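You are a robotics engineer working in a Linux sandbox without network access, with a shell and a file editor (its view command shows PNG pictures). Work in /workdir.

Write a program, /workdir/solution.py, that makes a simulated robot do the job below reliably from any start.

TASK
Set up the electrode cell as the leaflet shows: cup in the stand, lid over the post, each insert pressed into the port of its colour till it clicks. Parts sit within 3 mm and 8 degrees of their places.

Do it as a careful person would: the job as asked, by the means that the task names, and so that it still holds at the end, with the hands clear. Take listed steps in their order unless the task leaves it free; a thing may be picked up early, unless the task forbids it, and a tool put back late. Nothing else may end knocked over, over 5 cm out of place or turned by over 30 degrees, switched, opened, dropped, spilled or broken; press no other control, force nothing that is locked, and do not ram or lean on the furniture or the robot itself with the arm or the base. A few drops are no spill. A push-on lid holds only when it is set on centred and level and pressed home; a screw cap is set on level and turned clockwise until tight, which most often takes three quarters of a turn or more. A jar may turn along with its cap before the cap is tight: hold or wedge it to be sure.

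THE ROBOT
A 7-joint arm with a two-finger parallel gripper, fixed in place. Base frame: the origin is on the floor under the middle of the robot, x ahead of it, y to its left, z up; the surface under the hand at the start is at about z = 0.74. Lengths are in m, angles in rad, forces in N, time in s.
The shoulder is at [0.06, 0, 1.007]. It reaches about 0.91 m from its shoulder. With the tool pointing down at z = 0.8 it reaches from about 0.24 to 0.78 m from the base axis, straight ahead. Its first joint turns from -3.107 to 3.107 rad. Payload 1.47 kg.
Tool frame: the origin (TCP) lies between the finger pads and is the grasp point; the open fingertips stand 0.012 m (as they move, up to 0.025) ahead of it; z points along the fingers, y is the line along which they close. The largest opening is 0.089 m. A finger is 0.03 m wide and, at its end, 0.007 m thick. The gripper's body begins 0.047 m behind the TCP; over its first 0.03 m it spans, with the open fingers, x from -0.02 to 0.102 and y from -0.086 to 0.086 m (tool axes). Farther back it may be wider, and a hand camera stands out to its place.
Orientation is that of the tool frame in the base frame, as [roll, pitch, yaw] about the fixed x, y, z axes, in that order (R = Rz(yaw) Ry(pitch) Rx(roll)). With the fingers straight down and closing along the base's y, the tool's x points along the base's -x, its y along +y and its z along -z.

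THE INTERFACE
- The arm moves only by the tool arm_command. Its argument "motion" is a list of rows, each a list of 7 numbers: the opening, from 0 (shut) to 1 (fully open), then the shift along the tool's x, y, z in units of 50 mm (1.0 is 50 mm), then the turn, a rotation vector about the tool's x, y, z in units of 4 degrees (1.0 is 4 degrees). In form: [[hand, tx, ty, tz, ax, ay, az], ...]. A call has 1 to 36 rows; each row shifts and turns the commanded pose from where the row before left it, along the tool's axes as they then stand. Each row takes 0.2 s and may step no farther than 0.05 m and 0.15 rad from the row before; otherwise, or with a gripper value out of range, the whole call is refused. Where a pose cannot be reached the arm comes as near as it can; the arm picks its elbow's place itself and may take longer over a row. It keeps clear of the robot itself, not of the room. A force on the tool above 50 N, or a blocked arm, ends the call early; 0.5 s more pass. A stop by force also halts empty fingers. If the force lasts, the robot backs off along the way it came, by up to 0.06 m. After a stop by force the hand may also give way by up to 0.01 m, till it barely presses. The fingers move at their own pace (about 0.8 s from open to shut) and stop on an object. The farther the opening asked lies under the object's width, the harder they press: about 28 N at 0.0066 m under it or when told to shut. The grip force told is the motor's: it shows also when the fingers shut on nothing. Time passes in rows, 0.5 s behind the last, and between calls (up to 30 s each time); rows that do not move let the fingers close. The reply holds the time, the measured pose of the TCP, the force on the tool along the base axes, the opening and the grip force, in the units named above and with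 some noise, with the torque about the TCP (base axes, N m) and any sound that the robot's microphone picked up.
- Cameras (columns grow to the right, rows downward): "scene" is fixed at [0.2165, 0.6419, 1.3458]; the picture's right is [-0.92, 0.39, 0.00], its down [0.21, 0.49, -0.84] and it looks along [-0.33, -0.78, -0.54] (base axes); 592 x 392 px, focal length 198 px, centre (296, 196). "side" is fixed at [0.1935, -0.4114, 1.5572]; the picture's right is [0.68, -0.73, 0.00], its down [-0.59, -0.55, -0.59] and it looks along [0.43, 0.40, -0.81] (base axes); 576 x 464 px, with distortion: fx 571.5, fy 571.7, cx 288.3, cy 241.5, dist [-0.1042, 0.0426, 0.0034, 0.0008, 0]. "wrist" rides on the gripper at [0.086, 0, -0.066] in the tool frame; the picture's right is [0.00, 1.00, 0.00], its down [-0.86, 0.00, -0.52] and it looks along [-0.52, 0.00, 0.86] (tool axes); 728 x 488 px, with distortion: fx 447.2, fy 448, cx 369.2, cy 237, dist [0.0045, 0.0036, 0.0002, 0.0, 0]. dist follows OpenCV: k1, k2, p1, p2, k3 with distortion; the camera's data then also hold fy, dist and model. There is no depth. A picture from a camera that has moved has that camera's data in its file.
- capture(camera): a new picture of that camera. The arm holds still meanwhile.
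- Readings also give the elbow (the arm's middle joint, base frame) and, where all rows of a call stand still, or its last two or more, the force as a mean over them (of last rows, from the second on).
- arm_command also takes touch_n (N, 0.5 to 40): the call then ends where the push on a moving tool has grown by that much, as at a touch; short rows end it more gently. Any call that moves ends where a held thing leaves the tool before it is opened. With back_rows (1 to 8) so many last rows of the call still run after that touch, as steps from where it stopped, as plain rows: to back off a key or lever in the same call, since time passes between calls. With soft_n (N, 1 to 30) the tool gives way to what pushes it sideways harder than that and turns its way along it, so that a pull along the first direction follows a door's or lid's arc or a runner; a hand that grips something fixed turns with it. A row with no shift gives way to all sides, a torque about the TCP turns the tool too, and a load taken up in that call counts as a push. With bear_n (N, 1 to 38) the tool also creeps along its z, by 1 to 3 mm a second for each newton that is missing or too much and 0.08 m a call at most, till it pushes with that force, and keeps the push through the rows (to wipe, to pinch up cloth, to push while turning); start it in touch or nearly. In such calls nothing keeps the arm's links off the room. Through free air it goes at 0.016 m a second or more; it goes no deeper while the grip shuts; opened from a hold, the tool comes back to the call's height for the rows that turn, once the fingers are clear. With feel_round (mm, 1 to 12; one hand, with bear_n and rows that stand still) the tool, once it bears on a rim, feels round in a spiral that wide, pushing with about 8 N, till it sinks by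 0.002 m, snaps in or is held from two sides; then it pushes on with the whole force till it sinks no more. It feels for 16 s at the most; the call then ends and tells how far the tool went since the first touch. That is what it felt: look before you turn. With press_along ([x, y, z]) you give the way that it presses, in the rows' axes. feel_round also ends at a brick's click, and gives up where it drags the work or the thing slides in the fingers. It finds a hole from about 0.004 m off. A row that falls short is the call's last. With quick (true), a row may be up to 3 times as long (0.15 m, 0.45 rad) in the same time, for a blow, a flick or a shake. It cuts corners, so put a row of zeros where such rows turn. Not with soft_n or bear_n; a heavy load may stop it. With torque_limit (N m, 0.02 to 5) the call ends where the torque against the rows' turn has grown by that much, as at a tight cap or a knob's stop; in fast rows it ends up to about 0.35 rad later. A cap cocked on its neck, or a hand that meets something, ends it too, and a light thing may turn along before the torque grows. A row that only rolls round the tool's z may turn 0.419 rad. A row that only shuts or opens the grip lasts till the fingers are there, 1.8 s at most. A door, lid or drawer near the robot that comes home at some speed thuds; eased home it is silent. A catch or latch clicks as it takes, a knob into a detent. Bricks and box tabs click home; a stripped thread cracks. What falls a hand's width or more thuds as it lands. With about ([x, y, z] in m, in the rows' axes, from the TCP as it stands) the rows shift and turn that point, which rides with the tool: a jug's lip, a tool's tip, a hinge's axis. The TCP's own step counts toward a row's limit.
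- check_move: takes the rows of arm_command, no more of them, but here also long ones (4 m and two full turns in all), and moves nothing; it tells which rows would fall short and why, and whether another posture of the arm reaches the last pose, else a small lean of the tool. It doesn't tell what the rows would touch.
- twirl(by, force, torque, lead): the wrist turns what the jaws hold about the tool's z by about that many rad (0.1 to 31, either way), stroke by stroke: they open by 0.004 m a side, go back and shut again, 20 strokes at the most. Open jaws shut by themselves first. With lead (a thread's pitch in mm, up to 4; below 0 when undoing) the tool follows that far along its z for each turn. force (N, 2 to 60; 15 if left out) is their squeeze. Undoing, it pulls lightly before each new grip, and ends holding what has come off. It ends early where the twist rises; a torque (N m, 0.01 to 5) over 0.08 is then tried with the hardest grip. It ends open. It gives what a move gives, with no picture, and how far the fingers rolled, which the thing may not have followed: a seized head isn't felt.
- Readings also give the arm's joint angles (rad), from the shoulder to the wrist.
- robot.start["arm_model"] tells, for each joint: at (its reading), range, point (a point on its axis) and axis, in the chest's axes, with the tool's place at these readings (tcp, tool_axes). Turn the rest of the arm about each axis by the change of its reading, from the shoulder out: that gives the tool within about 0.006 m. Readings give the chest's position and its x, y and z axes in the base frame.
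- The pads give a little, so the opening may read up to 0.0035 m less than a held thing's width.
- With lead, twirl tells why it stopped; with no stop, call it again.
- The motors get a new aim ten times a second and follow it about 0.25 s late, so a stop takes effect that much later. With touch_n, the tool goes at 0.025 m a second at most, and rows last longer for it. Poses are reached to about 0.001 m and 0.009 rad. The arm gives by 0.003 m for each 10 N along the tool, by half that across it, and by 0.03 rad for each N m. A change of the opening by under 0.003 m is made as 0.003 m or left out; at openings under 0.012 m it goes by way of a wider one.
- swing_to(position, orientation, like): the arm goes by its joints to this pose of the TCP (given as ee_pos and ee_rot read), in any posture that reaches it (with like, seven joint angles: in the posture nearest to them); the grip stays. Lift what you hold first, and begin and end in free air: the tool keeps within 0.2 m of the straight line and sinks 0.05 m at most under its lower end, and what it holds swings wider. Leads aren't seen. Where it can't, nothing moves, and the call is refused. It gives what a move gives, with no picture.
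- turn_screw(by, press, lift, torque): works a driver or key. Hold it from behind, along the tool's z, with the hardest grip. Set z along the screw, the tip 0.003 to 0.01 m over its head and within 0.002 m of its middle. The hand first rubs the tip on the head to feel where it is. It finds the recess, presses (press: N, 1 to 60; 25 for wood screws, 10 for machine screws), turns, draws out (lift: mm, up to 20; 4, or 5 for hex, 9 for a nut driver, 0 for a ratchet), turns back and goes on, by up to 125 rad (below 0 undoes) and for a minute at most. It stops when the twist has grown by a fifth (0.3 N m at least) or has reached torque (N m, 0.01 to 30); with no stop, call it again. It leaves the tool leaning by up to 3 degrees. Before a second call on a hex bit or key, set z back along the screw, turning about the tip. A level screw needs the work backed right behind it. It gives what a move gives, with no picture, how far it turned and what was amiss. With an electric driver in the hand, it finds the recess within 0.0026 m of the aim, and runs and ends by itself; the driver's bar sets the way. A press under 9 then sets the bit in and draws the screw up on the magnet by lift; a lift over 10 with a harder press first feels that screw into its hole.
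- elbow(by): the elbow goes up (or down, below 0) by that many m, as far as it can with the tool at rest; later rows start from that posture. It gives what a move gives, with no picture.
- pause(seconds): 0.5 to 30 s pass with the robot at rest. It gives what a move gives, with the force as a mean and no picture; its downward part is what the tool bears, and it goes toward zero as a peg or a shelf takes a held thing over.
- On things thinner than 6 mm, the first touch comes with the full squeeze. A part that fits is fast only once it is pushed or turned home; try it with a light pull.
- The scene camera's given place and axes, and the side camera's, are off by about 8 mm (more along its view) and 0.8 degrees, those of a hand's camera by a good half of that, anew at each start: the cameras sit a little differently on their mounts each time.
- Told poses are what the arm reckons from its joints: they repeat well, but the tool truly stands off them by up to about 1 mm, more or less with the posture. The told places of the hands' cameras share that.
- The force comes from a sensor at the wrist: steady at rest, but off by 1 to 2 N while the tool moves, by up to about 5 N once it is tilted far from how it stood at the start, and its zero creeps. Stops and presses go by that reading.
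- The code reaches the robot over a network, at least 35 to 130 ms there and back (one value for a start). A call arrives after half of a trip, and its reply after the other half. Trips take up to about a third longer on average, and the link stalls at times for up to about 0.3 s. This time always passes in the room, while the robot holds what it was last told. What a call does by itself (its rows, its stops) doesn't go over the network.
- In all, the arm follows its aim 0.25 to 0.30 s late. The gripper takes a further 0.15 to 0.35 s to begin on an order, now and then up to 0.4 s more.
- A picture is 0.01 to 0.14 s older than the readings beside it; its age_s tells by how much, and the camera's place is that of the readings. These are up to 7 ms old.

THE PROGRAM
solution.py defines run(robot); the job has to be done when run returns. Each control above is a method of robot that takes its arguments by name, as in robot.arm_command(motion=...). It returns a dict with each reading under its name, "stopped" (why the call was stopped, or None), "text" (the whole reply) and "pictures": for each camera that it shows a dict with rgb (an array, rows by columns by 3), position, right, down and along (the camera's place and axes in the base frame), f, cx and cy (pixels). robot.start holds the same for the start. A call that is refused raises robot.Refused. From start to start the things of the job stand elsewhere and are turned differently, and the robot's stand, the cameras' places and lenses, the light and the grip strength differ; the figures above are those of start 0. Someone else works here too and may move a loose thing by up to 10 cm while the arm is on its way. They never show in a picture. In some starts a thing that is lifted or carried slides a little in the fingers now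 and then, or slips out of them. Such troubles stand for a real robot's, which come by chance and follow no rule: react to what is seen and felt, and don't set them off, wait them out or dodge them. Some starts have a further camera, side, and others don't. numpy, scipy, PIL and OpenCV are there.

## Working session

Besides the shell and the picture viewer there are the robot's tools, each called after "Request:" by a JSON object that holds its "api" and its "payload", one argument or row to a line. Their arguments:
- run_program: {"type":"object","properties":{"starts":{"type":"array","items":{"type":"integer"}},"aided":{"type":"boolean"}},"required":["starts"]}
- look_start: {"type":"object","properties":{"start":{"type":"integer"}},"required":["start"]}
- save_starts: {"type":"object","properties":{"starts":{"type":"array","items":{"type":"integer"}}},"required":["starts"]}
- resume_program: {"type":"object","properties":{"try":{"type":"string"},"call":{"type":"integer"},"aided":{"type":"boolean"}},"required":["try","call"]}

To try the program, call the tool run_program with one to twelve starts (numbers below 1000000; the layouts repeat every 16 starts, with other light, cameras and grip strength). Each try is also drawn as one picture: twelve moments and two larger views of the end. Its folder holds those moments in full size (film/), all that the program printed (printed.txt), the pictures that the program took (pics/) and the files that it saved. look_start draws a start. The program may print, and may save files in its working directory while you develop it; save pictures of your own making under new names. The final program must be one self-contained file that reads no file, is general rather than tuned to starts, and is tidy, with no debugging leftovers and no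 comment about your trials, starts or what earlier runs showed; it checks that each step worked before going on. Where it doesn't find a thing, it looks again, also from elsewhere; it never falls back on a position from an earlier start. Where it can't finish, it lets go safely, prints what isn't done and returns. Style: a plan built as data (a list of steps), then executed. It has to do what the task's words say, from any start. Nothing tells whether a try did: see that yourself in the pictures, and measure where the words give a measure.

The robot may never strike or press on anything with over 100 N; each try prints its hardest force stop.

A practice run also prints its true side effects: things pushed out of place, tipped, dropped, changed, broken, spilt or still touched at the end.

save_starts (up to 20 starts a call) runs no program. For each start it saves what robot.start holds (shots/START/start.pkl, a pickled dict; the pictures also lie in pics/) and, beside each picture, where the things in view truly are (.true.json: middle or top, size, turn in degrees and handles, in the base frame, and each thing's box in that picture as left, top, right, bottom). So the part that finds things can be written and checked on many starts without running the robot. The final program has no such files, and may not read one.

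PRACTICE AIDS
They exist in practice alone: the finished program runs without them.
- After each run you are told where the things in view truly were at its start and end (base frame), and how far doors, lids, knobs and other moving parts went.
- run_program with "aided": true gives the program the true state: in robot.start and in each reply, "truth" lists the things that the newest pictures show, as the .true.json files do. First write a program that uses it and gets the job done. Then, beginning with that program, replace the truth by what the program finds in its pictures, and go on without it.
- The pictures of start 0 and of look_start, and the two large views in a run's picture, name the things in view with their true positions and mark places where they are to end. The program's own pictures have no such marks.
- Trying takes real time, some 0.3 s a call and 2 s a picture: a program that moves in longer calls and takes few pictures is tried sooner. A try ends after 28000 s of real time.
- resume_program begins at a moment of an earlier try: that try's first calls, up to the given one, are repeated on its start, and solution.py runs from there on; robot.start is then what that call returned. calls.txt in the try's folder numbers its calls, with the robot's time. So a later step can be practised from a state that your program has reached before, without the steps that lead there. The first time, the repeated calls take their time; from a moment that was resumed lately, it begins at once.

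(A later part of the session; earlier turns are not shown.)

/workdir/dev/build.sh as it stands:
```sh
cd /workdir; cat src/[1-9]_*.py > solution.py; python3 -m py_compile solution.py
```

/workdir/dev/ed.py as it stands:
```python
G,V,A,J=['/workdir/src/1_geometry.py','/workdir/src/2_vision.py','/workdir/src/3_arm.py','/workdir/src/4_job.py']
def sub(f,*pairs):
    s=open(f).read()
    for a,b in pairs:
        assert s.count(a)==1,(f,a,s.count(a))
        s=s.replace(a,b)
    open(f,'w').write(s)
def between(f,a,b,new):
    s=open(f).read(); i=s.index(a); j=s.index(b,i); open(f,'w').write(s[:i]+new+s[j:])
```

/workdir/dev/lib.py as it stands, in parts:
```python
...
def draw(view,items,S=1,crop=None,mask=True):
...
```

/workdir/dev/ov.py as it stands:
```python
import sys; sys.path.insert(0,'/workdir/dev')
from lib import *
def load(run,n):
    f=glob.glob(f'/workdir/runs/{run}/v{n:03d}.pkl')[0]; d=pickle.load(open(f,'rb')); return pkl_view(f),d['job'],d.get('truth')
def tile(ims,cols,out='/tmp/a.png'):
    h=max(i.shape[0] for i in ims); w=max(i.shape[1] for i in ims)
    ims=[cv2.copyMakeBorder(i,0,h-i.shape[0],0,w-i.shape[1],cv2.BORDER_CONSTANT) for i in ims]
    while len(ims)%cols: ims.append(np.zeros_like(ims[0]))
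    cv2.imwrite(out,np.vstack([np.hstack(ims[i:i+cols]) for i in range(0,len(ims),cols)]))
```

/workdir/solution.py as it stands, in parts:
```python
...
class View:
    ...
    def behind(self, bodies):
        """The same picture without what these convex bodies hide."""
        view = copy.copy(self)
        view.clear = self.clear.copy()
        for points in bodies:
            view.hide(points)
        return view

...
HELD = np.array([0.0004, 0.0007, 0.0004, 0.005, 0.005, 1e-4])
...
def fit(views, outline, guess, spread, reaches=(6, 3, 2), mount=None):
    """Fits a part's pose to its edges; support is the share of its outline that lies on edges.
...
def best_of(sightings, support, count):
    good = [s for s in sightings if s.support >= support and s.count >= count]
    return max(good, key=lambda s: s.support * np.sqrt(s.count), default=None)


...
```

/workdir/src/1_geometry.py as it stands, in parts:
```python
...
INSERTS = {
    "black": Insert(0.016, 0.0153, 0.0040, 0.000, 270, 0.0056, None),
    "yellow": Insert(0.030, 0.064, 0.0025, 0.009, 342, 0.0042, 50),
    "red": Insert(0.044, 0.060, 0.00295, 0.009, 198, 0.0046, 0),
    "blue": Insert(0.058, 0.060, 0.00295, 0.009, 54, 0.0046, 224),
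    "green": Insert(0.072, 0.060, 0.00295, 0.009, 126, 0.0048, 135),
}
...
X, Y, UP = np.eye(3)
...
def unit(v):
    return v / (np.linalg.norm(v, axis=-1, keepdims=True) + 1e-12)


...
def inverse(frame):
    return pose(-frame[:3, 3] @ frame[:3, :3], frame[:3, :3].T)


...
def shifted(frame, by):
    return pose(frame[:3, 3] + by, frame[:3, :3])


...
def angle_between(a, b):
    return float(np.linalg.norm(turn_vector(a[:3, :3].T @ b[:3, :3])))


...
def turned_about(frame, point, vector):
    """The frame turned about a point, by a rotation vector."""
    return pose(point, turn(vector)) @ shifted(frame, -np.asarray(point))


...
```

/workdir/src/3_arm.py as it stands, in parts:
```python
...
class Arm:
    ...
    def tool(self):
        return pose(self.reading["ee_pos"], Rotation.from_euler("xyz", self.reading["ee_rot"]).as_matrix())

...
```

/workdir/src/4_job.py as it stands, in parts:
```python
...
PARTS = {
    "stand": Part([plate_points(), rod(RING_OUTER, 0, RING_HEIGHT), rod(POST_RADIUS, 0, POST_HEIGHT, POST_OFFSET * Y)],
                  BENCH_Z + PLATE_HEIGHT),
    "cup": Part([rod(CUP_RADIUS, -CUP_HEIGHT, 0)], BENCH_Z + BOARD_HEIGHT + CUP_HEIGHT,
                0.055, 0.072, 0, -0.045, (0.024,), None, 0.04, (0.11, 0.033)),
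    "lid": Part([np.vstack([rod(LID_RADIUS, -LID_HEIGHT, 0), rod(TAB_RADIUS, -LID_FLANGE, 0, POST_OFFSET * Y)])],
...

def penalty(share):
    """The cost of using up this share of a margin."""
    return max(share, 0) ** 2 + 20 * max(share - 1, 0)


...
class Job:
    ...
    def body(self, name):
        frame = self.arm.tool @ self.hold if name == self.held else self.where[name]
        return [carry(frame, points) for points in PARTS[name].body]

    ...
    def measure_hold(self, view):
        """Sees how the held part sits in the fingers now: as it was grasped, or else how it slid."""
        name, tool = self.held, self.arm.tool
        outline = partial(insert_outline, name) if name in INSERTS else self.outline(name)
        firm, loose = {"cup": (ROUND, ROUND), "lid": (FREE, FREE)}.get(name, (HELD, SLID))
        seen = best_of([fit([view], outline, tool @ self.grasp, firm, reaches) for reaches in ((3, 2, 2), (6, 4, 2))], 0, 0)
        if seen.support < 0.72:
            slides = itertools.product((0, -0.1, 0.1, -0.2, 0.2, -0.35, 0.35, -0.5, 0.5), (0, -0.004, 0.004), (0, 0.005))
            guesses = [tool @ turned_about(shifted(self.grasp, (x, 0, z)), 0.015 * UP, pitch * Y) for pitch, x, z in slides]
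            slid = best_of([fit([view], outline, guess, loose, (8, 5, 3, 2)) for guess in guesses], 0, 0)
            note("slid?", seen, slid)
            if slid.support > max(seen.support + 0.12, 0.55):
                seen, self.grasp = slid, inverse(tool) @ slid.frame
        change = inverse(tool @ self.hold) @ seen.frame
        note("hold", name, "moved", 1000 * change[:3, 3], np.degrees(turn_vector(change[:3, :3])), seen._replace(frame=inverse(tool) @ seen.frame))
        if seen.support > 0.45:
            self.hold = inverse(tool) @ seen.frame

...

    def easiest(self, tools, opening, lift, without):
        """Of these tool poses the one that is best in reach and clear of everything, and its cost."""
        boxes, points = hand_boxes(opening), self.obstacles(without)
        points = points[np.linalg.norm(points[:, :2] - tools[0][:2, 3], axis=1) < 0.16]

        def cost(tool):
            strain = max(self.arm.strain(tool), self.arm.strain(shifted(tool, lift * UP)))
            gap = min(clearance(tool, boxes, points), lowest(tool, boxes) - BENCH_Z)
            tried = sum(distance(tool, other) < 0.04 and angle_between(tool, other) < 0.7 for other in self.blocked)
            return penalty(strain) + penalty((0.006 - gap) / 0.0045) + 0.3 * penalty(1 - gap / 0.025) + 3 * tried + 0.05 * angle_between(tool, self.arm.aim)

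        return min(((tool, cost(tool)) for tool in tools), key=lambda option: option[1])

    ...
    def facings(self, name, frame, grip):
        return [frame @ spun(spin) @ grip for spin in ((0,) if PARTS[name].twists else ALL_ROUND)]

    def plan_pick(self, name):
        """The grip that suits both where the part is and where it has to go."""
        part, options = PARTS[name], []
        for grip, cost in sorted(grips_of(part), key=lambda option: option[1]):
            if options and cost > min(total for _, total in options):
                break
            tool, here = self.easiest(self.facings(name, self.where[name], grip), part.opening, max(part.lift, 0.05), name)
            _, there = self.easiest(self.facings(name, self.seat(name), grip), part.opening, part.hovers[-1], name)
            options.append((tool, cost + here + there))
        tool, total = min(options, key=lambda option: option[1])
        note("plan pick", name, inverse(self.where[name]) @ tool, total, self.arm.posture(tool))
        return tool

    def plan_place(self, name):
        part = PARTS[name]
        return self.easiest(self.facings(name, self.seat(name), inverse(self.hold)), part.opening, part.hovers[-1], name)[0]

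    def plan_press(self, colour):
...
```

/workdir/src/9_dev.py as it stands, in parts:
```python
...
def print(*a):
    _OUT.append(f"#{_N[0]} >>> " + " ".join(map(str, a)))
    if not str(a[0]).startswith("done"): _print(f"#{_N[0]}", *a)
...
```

```bash
cd /workdir; for r in runs/008_start*; do echo "== $r: $(grep -c '>>> done' $r/notes.txt) done; $(grep '>>>' $r/notes.txt | grep -v '>>> done' | cut -c1-110)"; grep -h ' mount ' $r/notes.txt | cut -c1-150; grep -h 'slid?' $r/notes.txt | cut -c1-200; done; grep -A14 -B8 'left the tool' runs/008_start0/notes.txt | cut -c1-230 | head -50
```

```text
== runs/008_start0: 14 done; #70 >>> lid over the post: the hand was stopped on its way: stopped in row 5: the held thing left the tool; th
#35 mount [-1.3 -1.3 -9.3] h-0.5 z[-0.011 -0.004] [585.5 131.7 767.1] h-105.3 z[0.000 -0.001] s0.98/2768
== runs/008_start1: 14 done; 
#34 mount [0.5 0.7 -2.4] h0.3 z[-0.008 -0.006] [515.2 237.0 766.9] h-29.0 z[-0.002 0.000] s0.85/2768
#281 slid? [622.1 99.9 912.6] h66.2 z[-0.001 0.010] s0.60/92 [622.7 101.2 909.9] h66.2 z[0.010 0.035] s0.77/94
== runs/008_start10: 14 done; 
#35 mount [2.1 0.5 -14.4] h0.6 z[-0.006 -0.003] [621.3 295.2 767.1] h-3.3 z[-0.001 -0.000] s0.98/2768
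== runs/008_start11: 14 done; 
#38 mount [0.2 2.8 3.5] h-0.3 z[-0.003 -0.002] [545.5 293.9 765.5] h82.7 z[-0.260 -0.015] s0.98/2768
== runs/008_start14: 14 done; 
#35 mount [6.7 -1.3 2.1] h0.1 z[-0.010 0.003] [642.1 206.4 764.3] h-171.5 z[-0.242 0.025] s0.83/2768
== runs/008_start2: 14 done; 
#36 mount [3.3 -1.4 -2.7] h-0.0 z[0.008 0.006] [606.8 286.2 767.6] h-85.8 z[-0.002 0.001] s0.94/2768
== runs/008_start4: 14 done; 
#35 mount [-0.1 0.7 -13.5] h0.0 z[0.001 0.003] [647.3 208.3 767.0] h100.0 z[-0.003 -0.001] s0.98/2768
== runs/008_start5: 14 done; 
#36 mount [-6.6 -0.7 -7.8] h0.1 z[-0.004 -0.000] [649.3 110.9 766.6] h0.9 z[0.002 0.002] s0.92/2768
#302 slid? [687.9 -18.0 911.6] h89.7 z[-0.004 0.013] s0.69/93 [687.8 -17.2 910.2] h89.7 z[-0.005 0.026] s0.72/93
== runs/008_start6: 14 done; #85 >>> lid over the post: the hand was stopped on its way: stopped in row 5: the held thing left the tool; th
#35 mount [-5.0 1.0 -4.2] h-0.2 z[0.001 -0.002] [597.8 249.9 767.0] h-92.8 z[-0.001 0.000] s0.97/2768
== runs/008_start7: 14 done; 
#34 mount [-0.6 0.5 6.7] h-0.3 z[-0.007 -0.004] [551.1 386.5 767.4] h-17.1 z[0.002 0.000] s0.99/2768
#47 slid? [681.2 165.3 937.8] h-165.3 z[-0.075 -0.010] s0.14/56 [680.9 166.4 935.7] h-165.3 z[0.003 0.004] s1.00/72
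#290 slid? [665.1 160.6 912.4] h-105.4 z[-0.003 0.001] s0.68/93 [664.7 159.4 909.8] h-105.4 z[-0.010 -0.028] s0.76/94
== runs/008_start8: 14 done; 
#35 mount [1.6 0.8 -5.8] h-0.1 z[-0.003 -0.001] [643.0 234.0 766.7] h-30.5 z[-0.001 -0.002] s0.98/2768
== runs/008_start9: 14 done; 
#35 mount [1.3 5.4 -1.1] h0.1 z[0.008 -0.005] [641.5 184.4 764.8] h-46.7 z[-0.023 -0.278] s0.95/2768
  .64 t111.4 arm_c 13  p[0.5858, 0.1317, 0.8889] F[-0.22, 0.27, -0.4] w0.072 g0.1 j7 0.017 
  .65 t115.0 arm_c 15 ['touch_n=8'] p[0.5858, 0.1317, 0.8274] F[0.1, -0.2, -0.35] w0.072 g0.2 j7 -0.026 
#66 track lid [585.6 131.9 766.9] h-105.3 z[-0.002 0.000] s1.00/346 [585.6 131.9 766.9] h-105.3 z[-0.002 0.000] s1.00/346
#66 plan pick lid [0.0 0.0 11.2] h-90.0 z[0.000 -0.000] 0.208 (0.18 0.51)
#66 approach ['lid'] (-0.32 0.21 0.70) 0.375
  .67 t116.4 arm_c 3  p[0.5858, 0.1316, 0.8275] F[0.21, -0.56, -0.43] w0.072 g0.1 j7 -0.033 
  .68 t120.0 arm_c 15 ['touch_n=4'] p[0.5851, 0.1315, 0.7788] F[0.12, -0.38, -0.39] w0.072 g0.0 j7 -0.07 
  .69 t121.6 arm_c 3  p[0.5852, 0.1316, 0.779] F[0.12, -0.4, -0.28] w0.058 g28.2 j7 -0.07 
  .70 t123.2 arm_c 7  p[0.5854, 0.1315, 0.8157] F[0.1, -0.5, -0.5] w0.0087 g2.5 j7 -0.049 {'stopped in row 5': 'the held thing left the tool; the commanded pose is now the measured o'}
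#70 >>> lid over the post: the hand was stopped on its way: stopped in row 5: the held thing left the tool; the commanded pose is now the measured one
  .71 t125.2 arm_c 3  p[0.5852, 0.1316, 0.8156] F[-0.14, -0.29, -0.5] w0.0725 g0.2 j7 -0.049 
#71 plan pick lid [0.0 0.0 11.2] h90.0 z[0.000 0.000] 0.294 (0.18 1.82)
  .72 t126.6 arm_c 3  p[0.5847, 0.1312, 0.8307] F[-0.14, -0.26, -0.4] w0.0725 g0.0 j7 -0.035 
  .73 t129.8 arm_c 13  p[0.585, 0.1316, 0.8302] F[-0.09, -0.21, -0.32] w0.0725 g0.0 j7 1.185 
  .74 t131.0 arm_c 3  p[0.5855, 0.1319, 0.8282] F[-0.17, -0.4, -0.64] w0.0725 g0.0 j7 1.183 
#75 track lid [585.1 132.1 765.6] h1.5 z[0.039 -0.004] s0.12/346 [585.7 130.3 767.6] h5.5 z[0.100 0.039] s0.14/346
#75 search lid [577.1 126.4 764.8] h-102.6 z[-0.201 -0.233] s1.00/346
#75 plan pick lid [0.0 0.0 13.2] h-90.0 z[-0.000 0.000] 0.425 (0.25 0.14)
#75 approach ['lid'] (-21.14 -20.27 -3.26) 80.137
  .76 t132.5 arm_c 3  p[0.5853, 0.1319, 0.8303] F[-0.29, -0.28, -0.5] w0.0725 g0.1 j7 1.185 
  .77 t136.3 arm_c 16  p[0.5647, 0.1119, 0.8435] F[0.25, 0.2, -0.62] w0.0725 g0.1 j7 -0.403 
  .78 t138.1 arm_c 6 ['touch_n=8'] p[0.5643, 0.1112, 0.8245] F[-0.28, -0.13, -0.49] w0.0725 g0.1 j7 -0.459 
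#79 track lid [577.1 126.7 764.9] h-102.6 z[-0.204 -0.231] s0.98/346 [577.1 126.7 765.0] h-102.6 z[-0.205 -0.231] s0.98/346
#79 plan pick lid [0.0 0.0 13.2] h-90.0 z[-0.000 0.000] 0.422 (0.25 0.15)
```

View /workdir/runs/008_start6/film.png

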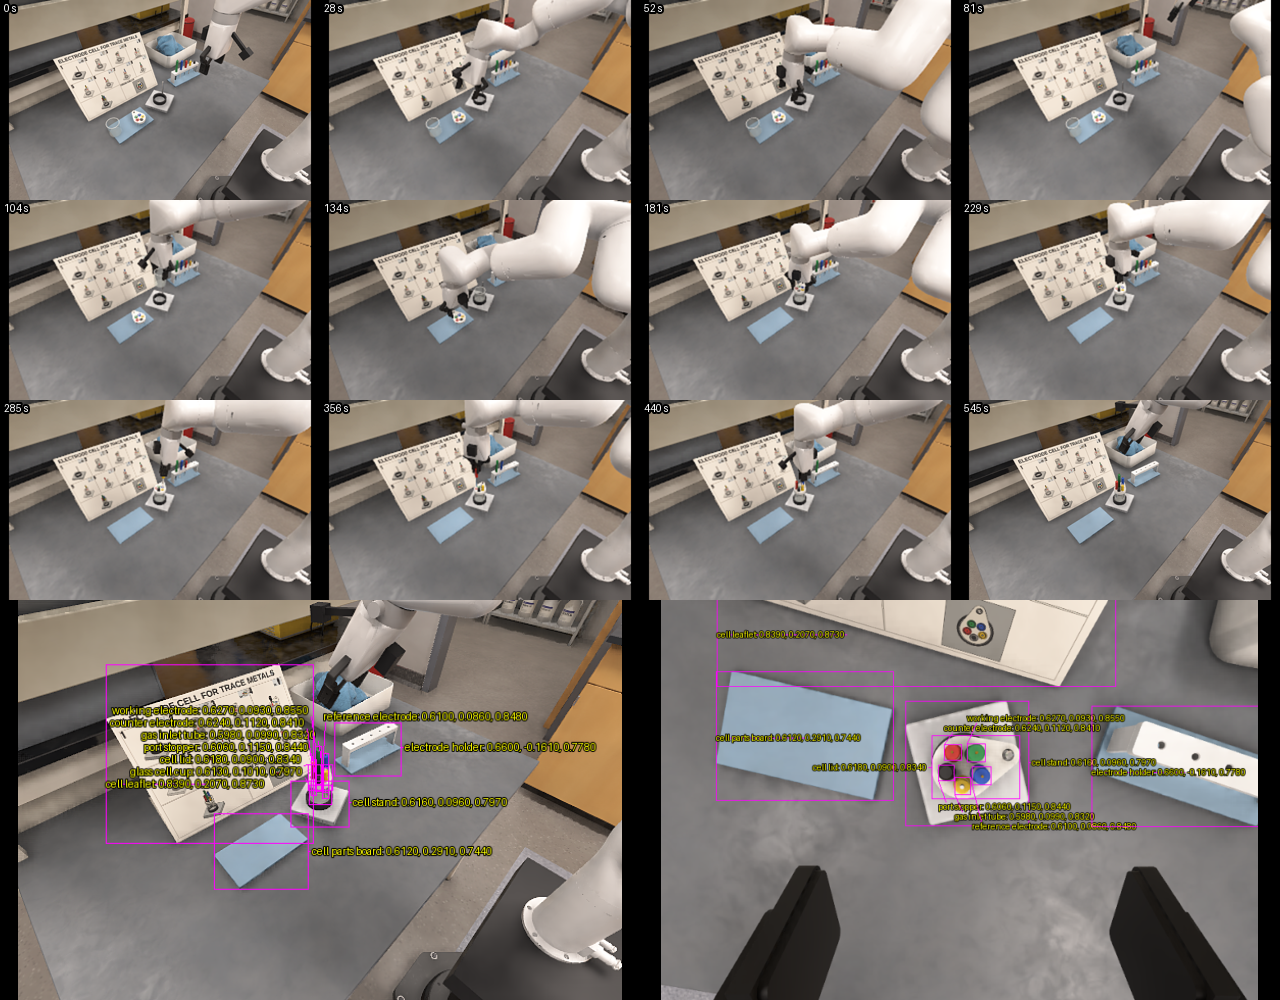

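```bash
cd /workdir; cat > dev/stats.py <<'E'
import sys,glob,re,collections,numpy as np
S=collections.defaultdict(list)
for r in sorted(glob.glob('/workdir/runs/'+sys.argv[1])):
    held=None; out=[]; low=[]
    for l in open(r+'/notes.txt'):
        if l.startswith('  .'): continue
        m=re.match(r'#\d+ hold (\w+) moved .* s([\d.]+)/',l)
        if m: held=m[1]; S[held,'hold'].append(float(m[2]))
        m=re.match(r'#\d+ lower \((\S+) (\S+) (\S+)\) \((\S+) (\S+) (\S+)\)',l)
        if m: low.append(list(map(float,m.groups())))
        m=re.match(r'#\d+ press (\w+) \((\S+) (\S+) (\S+)\) \((\S+) (\S+) (\S+)\) (\d)',l)
        if m: out.append(f"P{float(m[7]):.0f}{'' if m[8]=='1' else '!'}"); S[held,'pz'].append(float(m[4]))
        if '>>> done' in l and low:
            out.append(held[:3]+':'+','.join(f"{x[2]:.0f}" for x in low)); S[held,'fx'].append(np.hypot(*low[-1][3:5])); S[held,'z'].append(low[-1][2]); low=[]
        elif '>>>' in l and 'done:' not in l: out.append('<<'+l.split('>>> ')[1].strip()[:90]+'>>')
    print(r.split('_start')[1],' '.join(out))
if len(sys.argv)>2:
  for k in sorted(S): print(k,np.round(np.percentile(S[k],[0,50,100]),2))
E
python3 dev/stats.py '008*' 1; cd dev; sed -i 's/^        if .stand. in j\[.where.\] and not.*/        if False:/' t_dims.py; OMP_NUM_THREADS=1 python3 t_dims.py '008*' | cut -c1-120
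```

```text
0 cup:0 <<lid over the post: the hand was stopped on its way: stopped in row 5: the held thing left >> lid:1 bla:1 P15 yel:0 P17 red:0 P13 blu:2 P17 gre:0 P25
1 cup:0 lid:1 bla:-1 P29 yel:0 P23 red:0 P21 blu:-0 P12 gre:-3,-4 P13
10 cup:1 lid:1 bla:-1 P18 yel:-0 P17 red:0 P21 blu:-0 P22 gre:-1 P17
11 cup:1 lid:1 bla:0 P11 yel:0 P25 red:1 P24 blu:1 P21 gre:1 P16
14 cup:0 lid:1 bla:0 P20 yel:1 P23 red:1 P23 blu:0 P20 gre:-0 P26
2 cup:0 lid:1 bla:-2 P18 yel:-1 P16 red:-1 P15 blu:-0 P17 gre:-1 P18
4 cup:1 lid:1 bla:-0 P10 yel:-0 P20 red:0 P21 blu:-1 P12 gre:0 P16
5 cup:0 lid:1 bla:-1 P20 yel:3 P19 red:-1 P14 blu:0 P16 gre:-0 P19
6 cup:0 <<lid over the post: the hand was stopped on its way: stopped in row 5: the held thing left >> lid:1 bla:-0 P27 yel:0 P22 red:0 P12 blu:0 P12 gre:0 P25
7 cup:1 lid:1 bla:-0 P12 yel:0 P14 red:0 P16 blu:1 P22 gre:0 P18
8 cup:1 lid:1 bla:-0 P27 yel:-0 P19 red:0 P13 blu:0 P26 gre:1 P22
9 cup:1 lid:17,1,1 bla:-1 P22 yel:-0 P21 red:-0 P13 blu:-0 P11 gre:-0 P24
('black', 'fx') [0.12 0.8  2.04]
('black', 'hold') [0.79 0.97 1.  ]
('black', 'pz') [-1.13 -0.55  0.53]
('black', 'z') [-1.57 -0.44  0.57]
('blue', 'fx') [0.27 0.79 1.75]
('blue', 'hold') [0.82 0.87 0.96]
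('blue', 'pz') [-1.24 -0.52  0.6 ]
('blue', 'z') [-0.6   0.08  1.52]
('cup', 'fx') [0.46 1.46 2.89]
('cup', 'hold') [0.91 1.   1.  ]
('cup', 'z') [0.03 0.52 1.12]
('green', 'fx') [0.36 0.86 1.42]
('green', 'hold') [0.68 0.87 0.93]
('green', 'pz') [-1.15 -0.7   0.99]
('green', 'z') [-3.86 -0.01  0.77]
('lid', 'fx') [0.45 1.27 2.69]
('lid', 'hold') [0.9  0.96 0.97]
('lid', 'z') [0.59 0.9  1.22]
('red', 'fx') [0.27 0.89 1.88]
('red', 'hold') [0.82 0.89 0.93]
('red', 'pz') [-0.94 -0.44  0.8 ]
('red', 'z') [-0.75  0.3   0.55]
('yellow', 'fx') [0.3  0.95 1.69]
('yellow', 'hold') [0.8  0.88 0.96]
('yellow', 'pz') [-1.42 -0.68  0.39]
('yellow', 'z') [-0.55  0.15  2.98]
('black', 'flank') -0.08 [-0.08]
('black', 'foot') 0.03 [ 0.02  0.07  0.04 -0.    0.03  0.17  0.04  0.07  0.03  0.02  0.01  0.06]
('black', 'stem') -0.04 [-0.03 -0.1  -0.05  0.01 -0.02 -0.09 -0.03 -0.11 -0.05 -0.05  0.02 -0.04]
('black', 'tip') -0.02 [-0.02 -0.02 -0.04 -0.03 -0.02  0.02 -0.05 -0.08 -0.02 -0.01  0.   -0.03]
('black', 'top') 0.0 [-0.    0.01  0.02 -0.02  0.01  0.02 -0.01 -0.01 -0.01  0.01 -0.    0.02]
('blue', 'flank') 0.05 [ 0.03  0.13  0.17  0.05  0.02 -0.03  0.04  0.06  0.02  0.09  0.05  0.1 ]
('blue', 'foot') 0.01 [-0.    0.01  0.02 -0.14 -0.05  0.1  -0.13  0.08  0.02  0.02  0.06 -0.12]
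('blue', 'stem') -0.06 [ 0.01 -0.14 -0.12  0.03 -0.07  0.03 -0.08 -0.06  0.05 -0.11 -0.03 -0.1 ]
('blue', 'tip') 0.29 [ 0.02  1.44  1.18  0.43  0.12  0.03  0.38  0.08 -0.04  0.69  1.3   0.19]
('blue', 'top') 0.0 [-0.01  0.01  0.03 -0.01 -0.01  0.05 -0.11  0.01 -0.01  0.02  0.02 -0.04]
('green', 'flank') -0.04 [-0.06 -0.09  0.   -0.02 -0.13 -0.06 -0.09 -0.05 -0.   -0.02 -0.02  0.  ]
('green', 'foot') 0.12 [ 0.12  0.16  0.17 -0.01  0.07  0.43  0.06  0.25  0.12  0.08  0.05  0.17]
('green', 'stem') 0.16 [ 0.2   0.06  0.16  0.16  0.17 -0.02  0.16  0.02  0.18  0.17  0.08  0.14]
('green', 'tip') -0.08 [-0.04 -0.09 -0.09 -0.03 -0.02 -0.1  -0.04 -0.08 -0.08 -0.07 -0.08 -0.09]
('green', 'top') 0.02 [ 0.02  0.02  0.04  0.02 -0.    0.02  0.01  0.03  0.02 -0.    0.03  0.01]
('red', 'flank') 0.08 [ 0.15  0.25  0.1   0.05 -0.01  0.02  0.02  0.1   0.21  0.14  0.04  0.06]
('red', 'foot') -0.01 [ 0.    0.02  0.03 -0.03  0.04 -0.04 -0.06  0.03 -0.01 -0.01 -0.06 -0.15]
('red', 'stem') 0.03 [ 0.07  0.05 -0.    0.06 -0.08 -0.01  0.04  0.03  0.07  0.03  0.04 -0.  ]
('red', 'tip') 0.01 [-0.08 -0.04  0.76  0.03 -0.02  1.11  1.37 -0.08  0.   -0.01  1.    0.32]
('red', 'top') -0.0 [-0.    0.02  0.04 -0.01  0.01  0.   -0.03  0.01 -0.02  0.02 -0.04 -0.03]
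('yellow', 'flank') 0.33 [0.08 0.65 0.4  0.11 0.06 0.3  0.38 0.36 0.1  0.51 0.63 0.09]
('yellow', 'foot') 0.02 [ 0.01  0.03  0.04  0.02  0.01  0.01  0.02  0.02  0.08 -0.03 -0.01  0.03]
('yellow', 'stem') -0.02 [-0.13 -0.03 -0.09 -0.02 -0.   -0.06  0.01 -0.02  0.05  0.02 -0.02 -0.05]
('yellow', 'tip') -0.02 [-0.02 -0.02 -0.01 -0.02 -0.01 -0.   -0.04 -0.02 -0.03 -0.    0.   -0.04]
('yellow', 'top') 0.02 [ 0.02  0.01  0.07  0.02  0.03  0.02 -0.01  0.    0.1  -0.    0.    0.03]
```

```bash
cd /workdir; for s in 1 5 7; do grep -E 'hold green|slid' runs/008_start$s/notes.txt | cut -c1-200; done; grep -E 'hold cup' runs/008_start7/notes.txt; grep -E 'hold lid|lower' runs/008_start9/notes.txt | sed -n 3,12p; cd dev; cat > /tmp/t.py <<'E'
import sys; sys.path.insert(0,'/workdir/dev')
from ov import *
ims=[]
for run,n in [('008_start1',277),('008_start1',281),('008_start5',302),('008_start7',290),('008_start0',276)]:
    ns=[int(f[-7:-4]) for f in sorted(glob.glob(f'/workdir/runs/{run}/v*.pkl'))]; n=min(ns,key=lambda k:abs(k-n))
    v,j,tr=load(run,n); c=j['held']; print(run,n,c)
    if c is None: continue
    s=fit([v],partial(insert_outline,c),v.tool@j['grasp'],HELD,(3,2,2))
    ims.append(draw(v,[(partial(insert_outline,c),s.frame)],3.5,(310,100,430,420),False))
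tile(ims,5)
E
OMP_NUM_THREADS=1 python3 /tmp/t.py
```

```text
#277 hold green moved (0.09 0.44 0.022) (0.38 -0.22 0.000) [-0.4 0.4 85.3] h-0.0 z[0.007 -0.007] s0.90/91
#281 slid? [622.1 99.9 912.6] h66.2 z[-0.001 0.010] s0.60/92 [622.7 101.2 909.9] h66.2 z[0.010 0.035] s0.77/94
#281 hold green moved (1.51 -0.07 -3.31) (-0.21 2.09 -0.006) [-2.0 0.4 88.6] h0.0 z[-0.030 -0.003] s0.77/94
#283 hold green moved (0.07 0.022 -0.43) (0.037 0.44 -0.000) [-2.0 0.4 89.1] h0.0 z[-0.037 -0.004] s0.74/94
#289 hold green moved (0.44 -0.026 -0.050) (-0.031 -0.30 -0.000) [-2.5 0.4 89.1] h0.0 z[-0.032 -0.003] s0.78/94
#298 hold green moved (0.33 0.08 0.34) (0.30 -0.08 0.000) [-0.3 0.1 85.4] h0.0 z[-0.000 -0.005] s0.88/92
#302 slid? [687.9 -18.0 911.6] h89.7 z[-0.004 0.013] s0.69/93 [687.8 -17.2 910.2] h89.7 z[-0.005 0.026] s0.72/93
#302 hold green moved (-0.010 -0.028 -0.49) (-0.19 0.53 -0.001) [-0.3 0.1 85.9] h0.0 z[-0.009 -0.002] s0.69/93
#47 slid? [681.2 165.3 937.8] h-165.3 z[-0.075 -0.010] s0.14/56 [680.9 166.4 935.7] h-165.3 z[0.003 0.004] s1.00/72
#286 hold green moved (-0.18 0.28 -0.001) (0.22 -0.22 -0.000) [-0.4 0.3 85.1] h-0.0 z[0.007 -0.004] s0.90/93
#290 slid? [665.1 160.6 912.4] h-105.4 z[-0.003 0.001] s0.68/93 [664.7 159.4 909.8] h-105.4 z[-0.010 -0.028] s0.76/94
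#290 hold green moved (0.11 -0.048 -0.35) (-0.039 0.23 -0.000) [-0.5 0.2 85.4] h-0.0 z[0.003 -0.003] s0.68/93
#43 hold cup moved (0.10 0.14 -0.06) (-0.13 0.06 -0.000) [1.7 0.1 -1.6] h0.0 z[0.152 0.002] s1.00/53
#47 hold cup moved (0.51 -0.037 -5.27) (0.05 -0.12 -0.004) [0.4 0.1 3.5] h0.0 z[0.154 0.001] s1.00/72
#51 hold cup moved (0.008 0.009 0.005) (0.018 -0.010 0.000) [0.4 0.1 3.5] h0.0 z[0.154 0.001] s1.00/71
#54 hold cup moved (-0.016 -0.005 0.013) (0.008 0.026 -0.000) [0.4 0.1 3.5] h0.0 z[0.153 0.001] s1.00/71
#78 hold lid moved (-0.28 -0.015 -0.010) (-0.09 0.11 -0.11) [-0.1 -0.3 12.2] h-90.1 z[0.001 -0.000] s0.93/319
#82 hold lid moved (0.010 -0.05 -0.048) (-0.08 0.006 -0.010) [-0.1 -0.3 12.3] h-90.1 z[0.002 -0.000] s0.96/319
#84 lower (0.15 0.26 20.42) True
#89 lower (-0.45 0.26 16.52) (-2.80 -0.90 2.56)
#90 lower (-0.75 0.26 5.52) True
#96 lower (-0.85 0.06 1.32) (0.47 -0.55 3.51)
#97 lower (-0.45 0.06 1.02) True
#102 lower (-0.25 0.16 0.82) (-1.97 -0.010 10.18)
#123 lower (0.30 -0.040 -1.10) True
#128 lower (1.00 -0.34 -1.20) (-1.05 0.30 9.28)
008_start1 277 green
008_start1 281 green
008_start5 302 green
008_start7 290 green
008_start0 277 green
```

View /tmp/a.png

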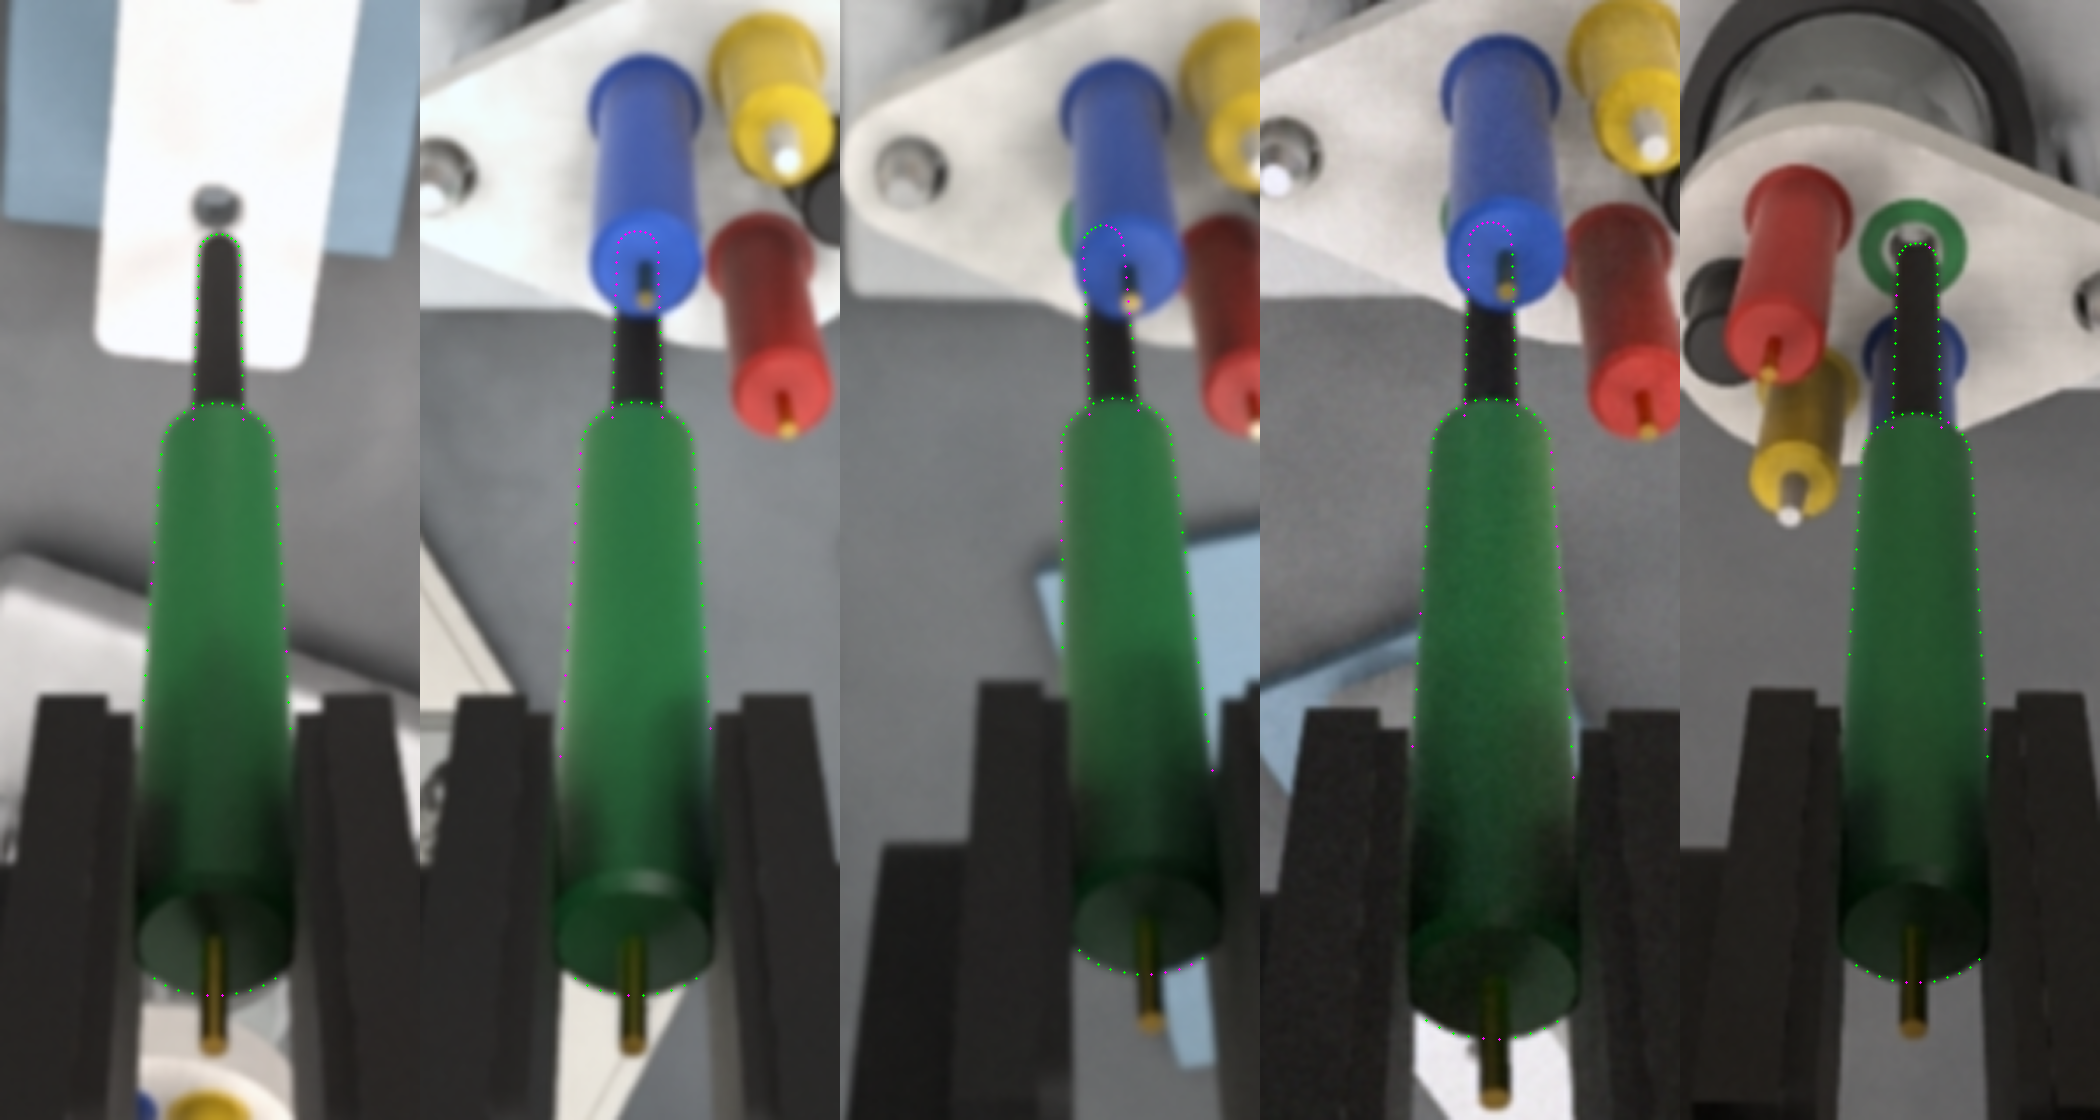

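```bash
cd /workdir; PYTHONPATH=dev python3 - <<'E'
from ed import *
sub(G,('0.072, 0.060, 0.00295','0.072, 0.060, 0.0031'))
sub(J,('''        firm, loose = {"cup"''','''        nearer = [other for other in INSERTS if other in self.seated and (self.where[other] - tool @ self.hold)[:3, 3] @ tool[:3, 0] > 0]
        view = view.behind([self.body(other)[0] for other in nearer])
        firm, loose = {"cup"'''),
('''    def easiest(self, tools, opening, lift, without):
        """Of these tool poses the one that is best in reach and clear of everything, and its cost."""''','''    def easiest(self, tools, opening, lift, without, watched=None):
        """Of these tool poses the one best in reach, clear of everything and with a free view, and its cost."""'''),
('''            return penalty(strain) + penalty((0.006 - gap) / 0.0045) + 0.3 * penalty(1 - gap / 0.025) + 3 * tried + 0.05 * angle_between(tool, self.arm.aim)
''','''            hidden = watched is not None and hides(points, watched, (tool @ self.arm.mount.seat)[:3, 3] + lift * UP)
            return (penalty(strain) + penalty((0.006 - gap) / 0.0045) + 0.3 * penalty(1 - gap / 0.025) + 3 * tried
                    + 0.8 * hidden + 0.05 * angle_between(tool, self.arm.aim))
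'''),
('''            _, there = self.easiest(self.facings(name, self.seat(name), grip), part.opening, part.hovers[-1], name)
            options.append((tool, cost + here + there))''','''            options.append((tool, cost + here + self.best_placing(name, grip)[1]))'''),
('''    def plan_place(self, name):
        part = PARTS[name]
        return self.easiest(self.facings(name, self.seat(name), inverse(self.hold)), part.opening, part.hovers[-1], name)[0]
''','''    def best_placing(self, name, grip):
        part, seat = PARTS[name], self.seat(name)
        watched = seat[:3, 3] if name in INSERTS else None
        return self.easiest(self.facings(name, seat, grip), part.opening, part.hovers[-1], name, watched)

    def plan_place(self, name):
        return self.best_placing(name, inverse(self.hold))[0]
'''),
('''def penalty(share):''','''def hides(points, target, eye):
    """Whether any of these points, well above the target, lies by the line of sight to it."""
    offsets = points[points[:, 2] > target[2] + 0.012] - target
    return bool((np.linalg.norm(np.cross(offsets, unit(eye - target)), axis=1) < 0.007).any())


def penalty(share):'''),
('''        seen = best_of([fit([view], outline, tool @ self.grasp, firm, reaches)''','''        prior = self.grasp if name in INSERTS else self.hold
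        seen = best_of([fit([view], outline, tool @ prior, firm, reaches)'''),
('turned_about(shifted(self.grasp, (x, 0, z))','turned_about(shifted(prior, (x, 0, z))'))
E
sh dev/build.sh; OMP_NUM_THREADS=1 python3 dev/t_plan.py 1 5 7 14 | cut -c1-330
```

```text
1 cup l0 d24 s0.0/0.0 c89/23 t0 | lid l0 d10 s0.0/0.0 c43/10 t0 | bla l0 d12 s0.0/0.0 c17/4 t0 | yel l0 d12 s0.0/0.0 c16/4 t1 | red l0 d16 s0.0/0.0 c15/11 t0 | blu l0 d16 s0.0/0.0 c15/5 t0 | gre l0 d12 s0.0/0.0 c98/5 t0
5 cup l0 d24 s0.0/0.0 c91/21 t0 | lid l0 d10 s0.0/0.0 c61/10 t0 | bla l9 d9 s0.0/0.0 c14/6 t0 | yel l0 d20 s0.0/0.0 c13/3 t1 | red l0 d16 s0.0/0.0 c15/11 t0 | blu l0 d16 s0.0/0.0 c15/5 t0 | gre l0 d12 s0.0/0.0 c72/5 t1
7 cup l9 d24 s0.0/0.0 c50/21 t0 | lid l0 d10 s0.0/0.3 c98/10 t0 | bla l0 d12 s0.0/0.0 c16/4 t0 | yel l0 d12 s0.0/0.0 c17/4 t1 | red l0 d16 s0.0/0.0 c15/11 t0 | blu l0 d12 s0.0/0.0 c17/7 t0 | gre l0 d12 s0.0/0.0 c97/5 t0
14 cup l17 d23 s0.1/0.0 c59/26 t0 | lid l0 d10 s0.0/0.0 c80/10 t0 | bla l0 d12 s0.0/0.0 c17/4 t0 | yel l9 d12 s0.0/0.0 c9/5 t1 | red l9 d16 s0.0/0.0 c8/6 t1 | blu l9 d12 s0.0/0.0 c9/6 t1 | gre l9 d12 s0.0/0.0 c90/5 t1
```

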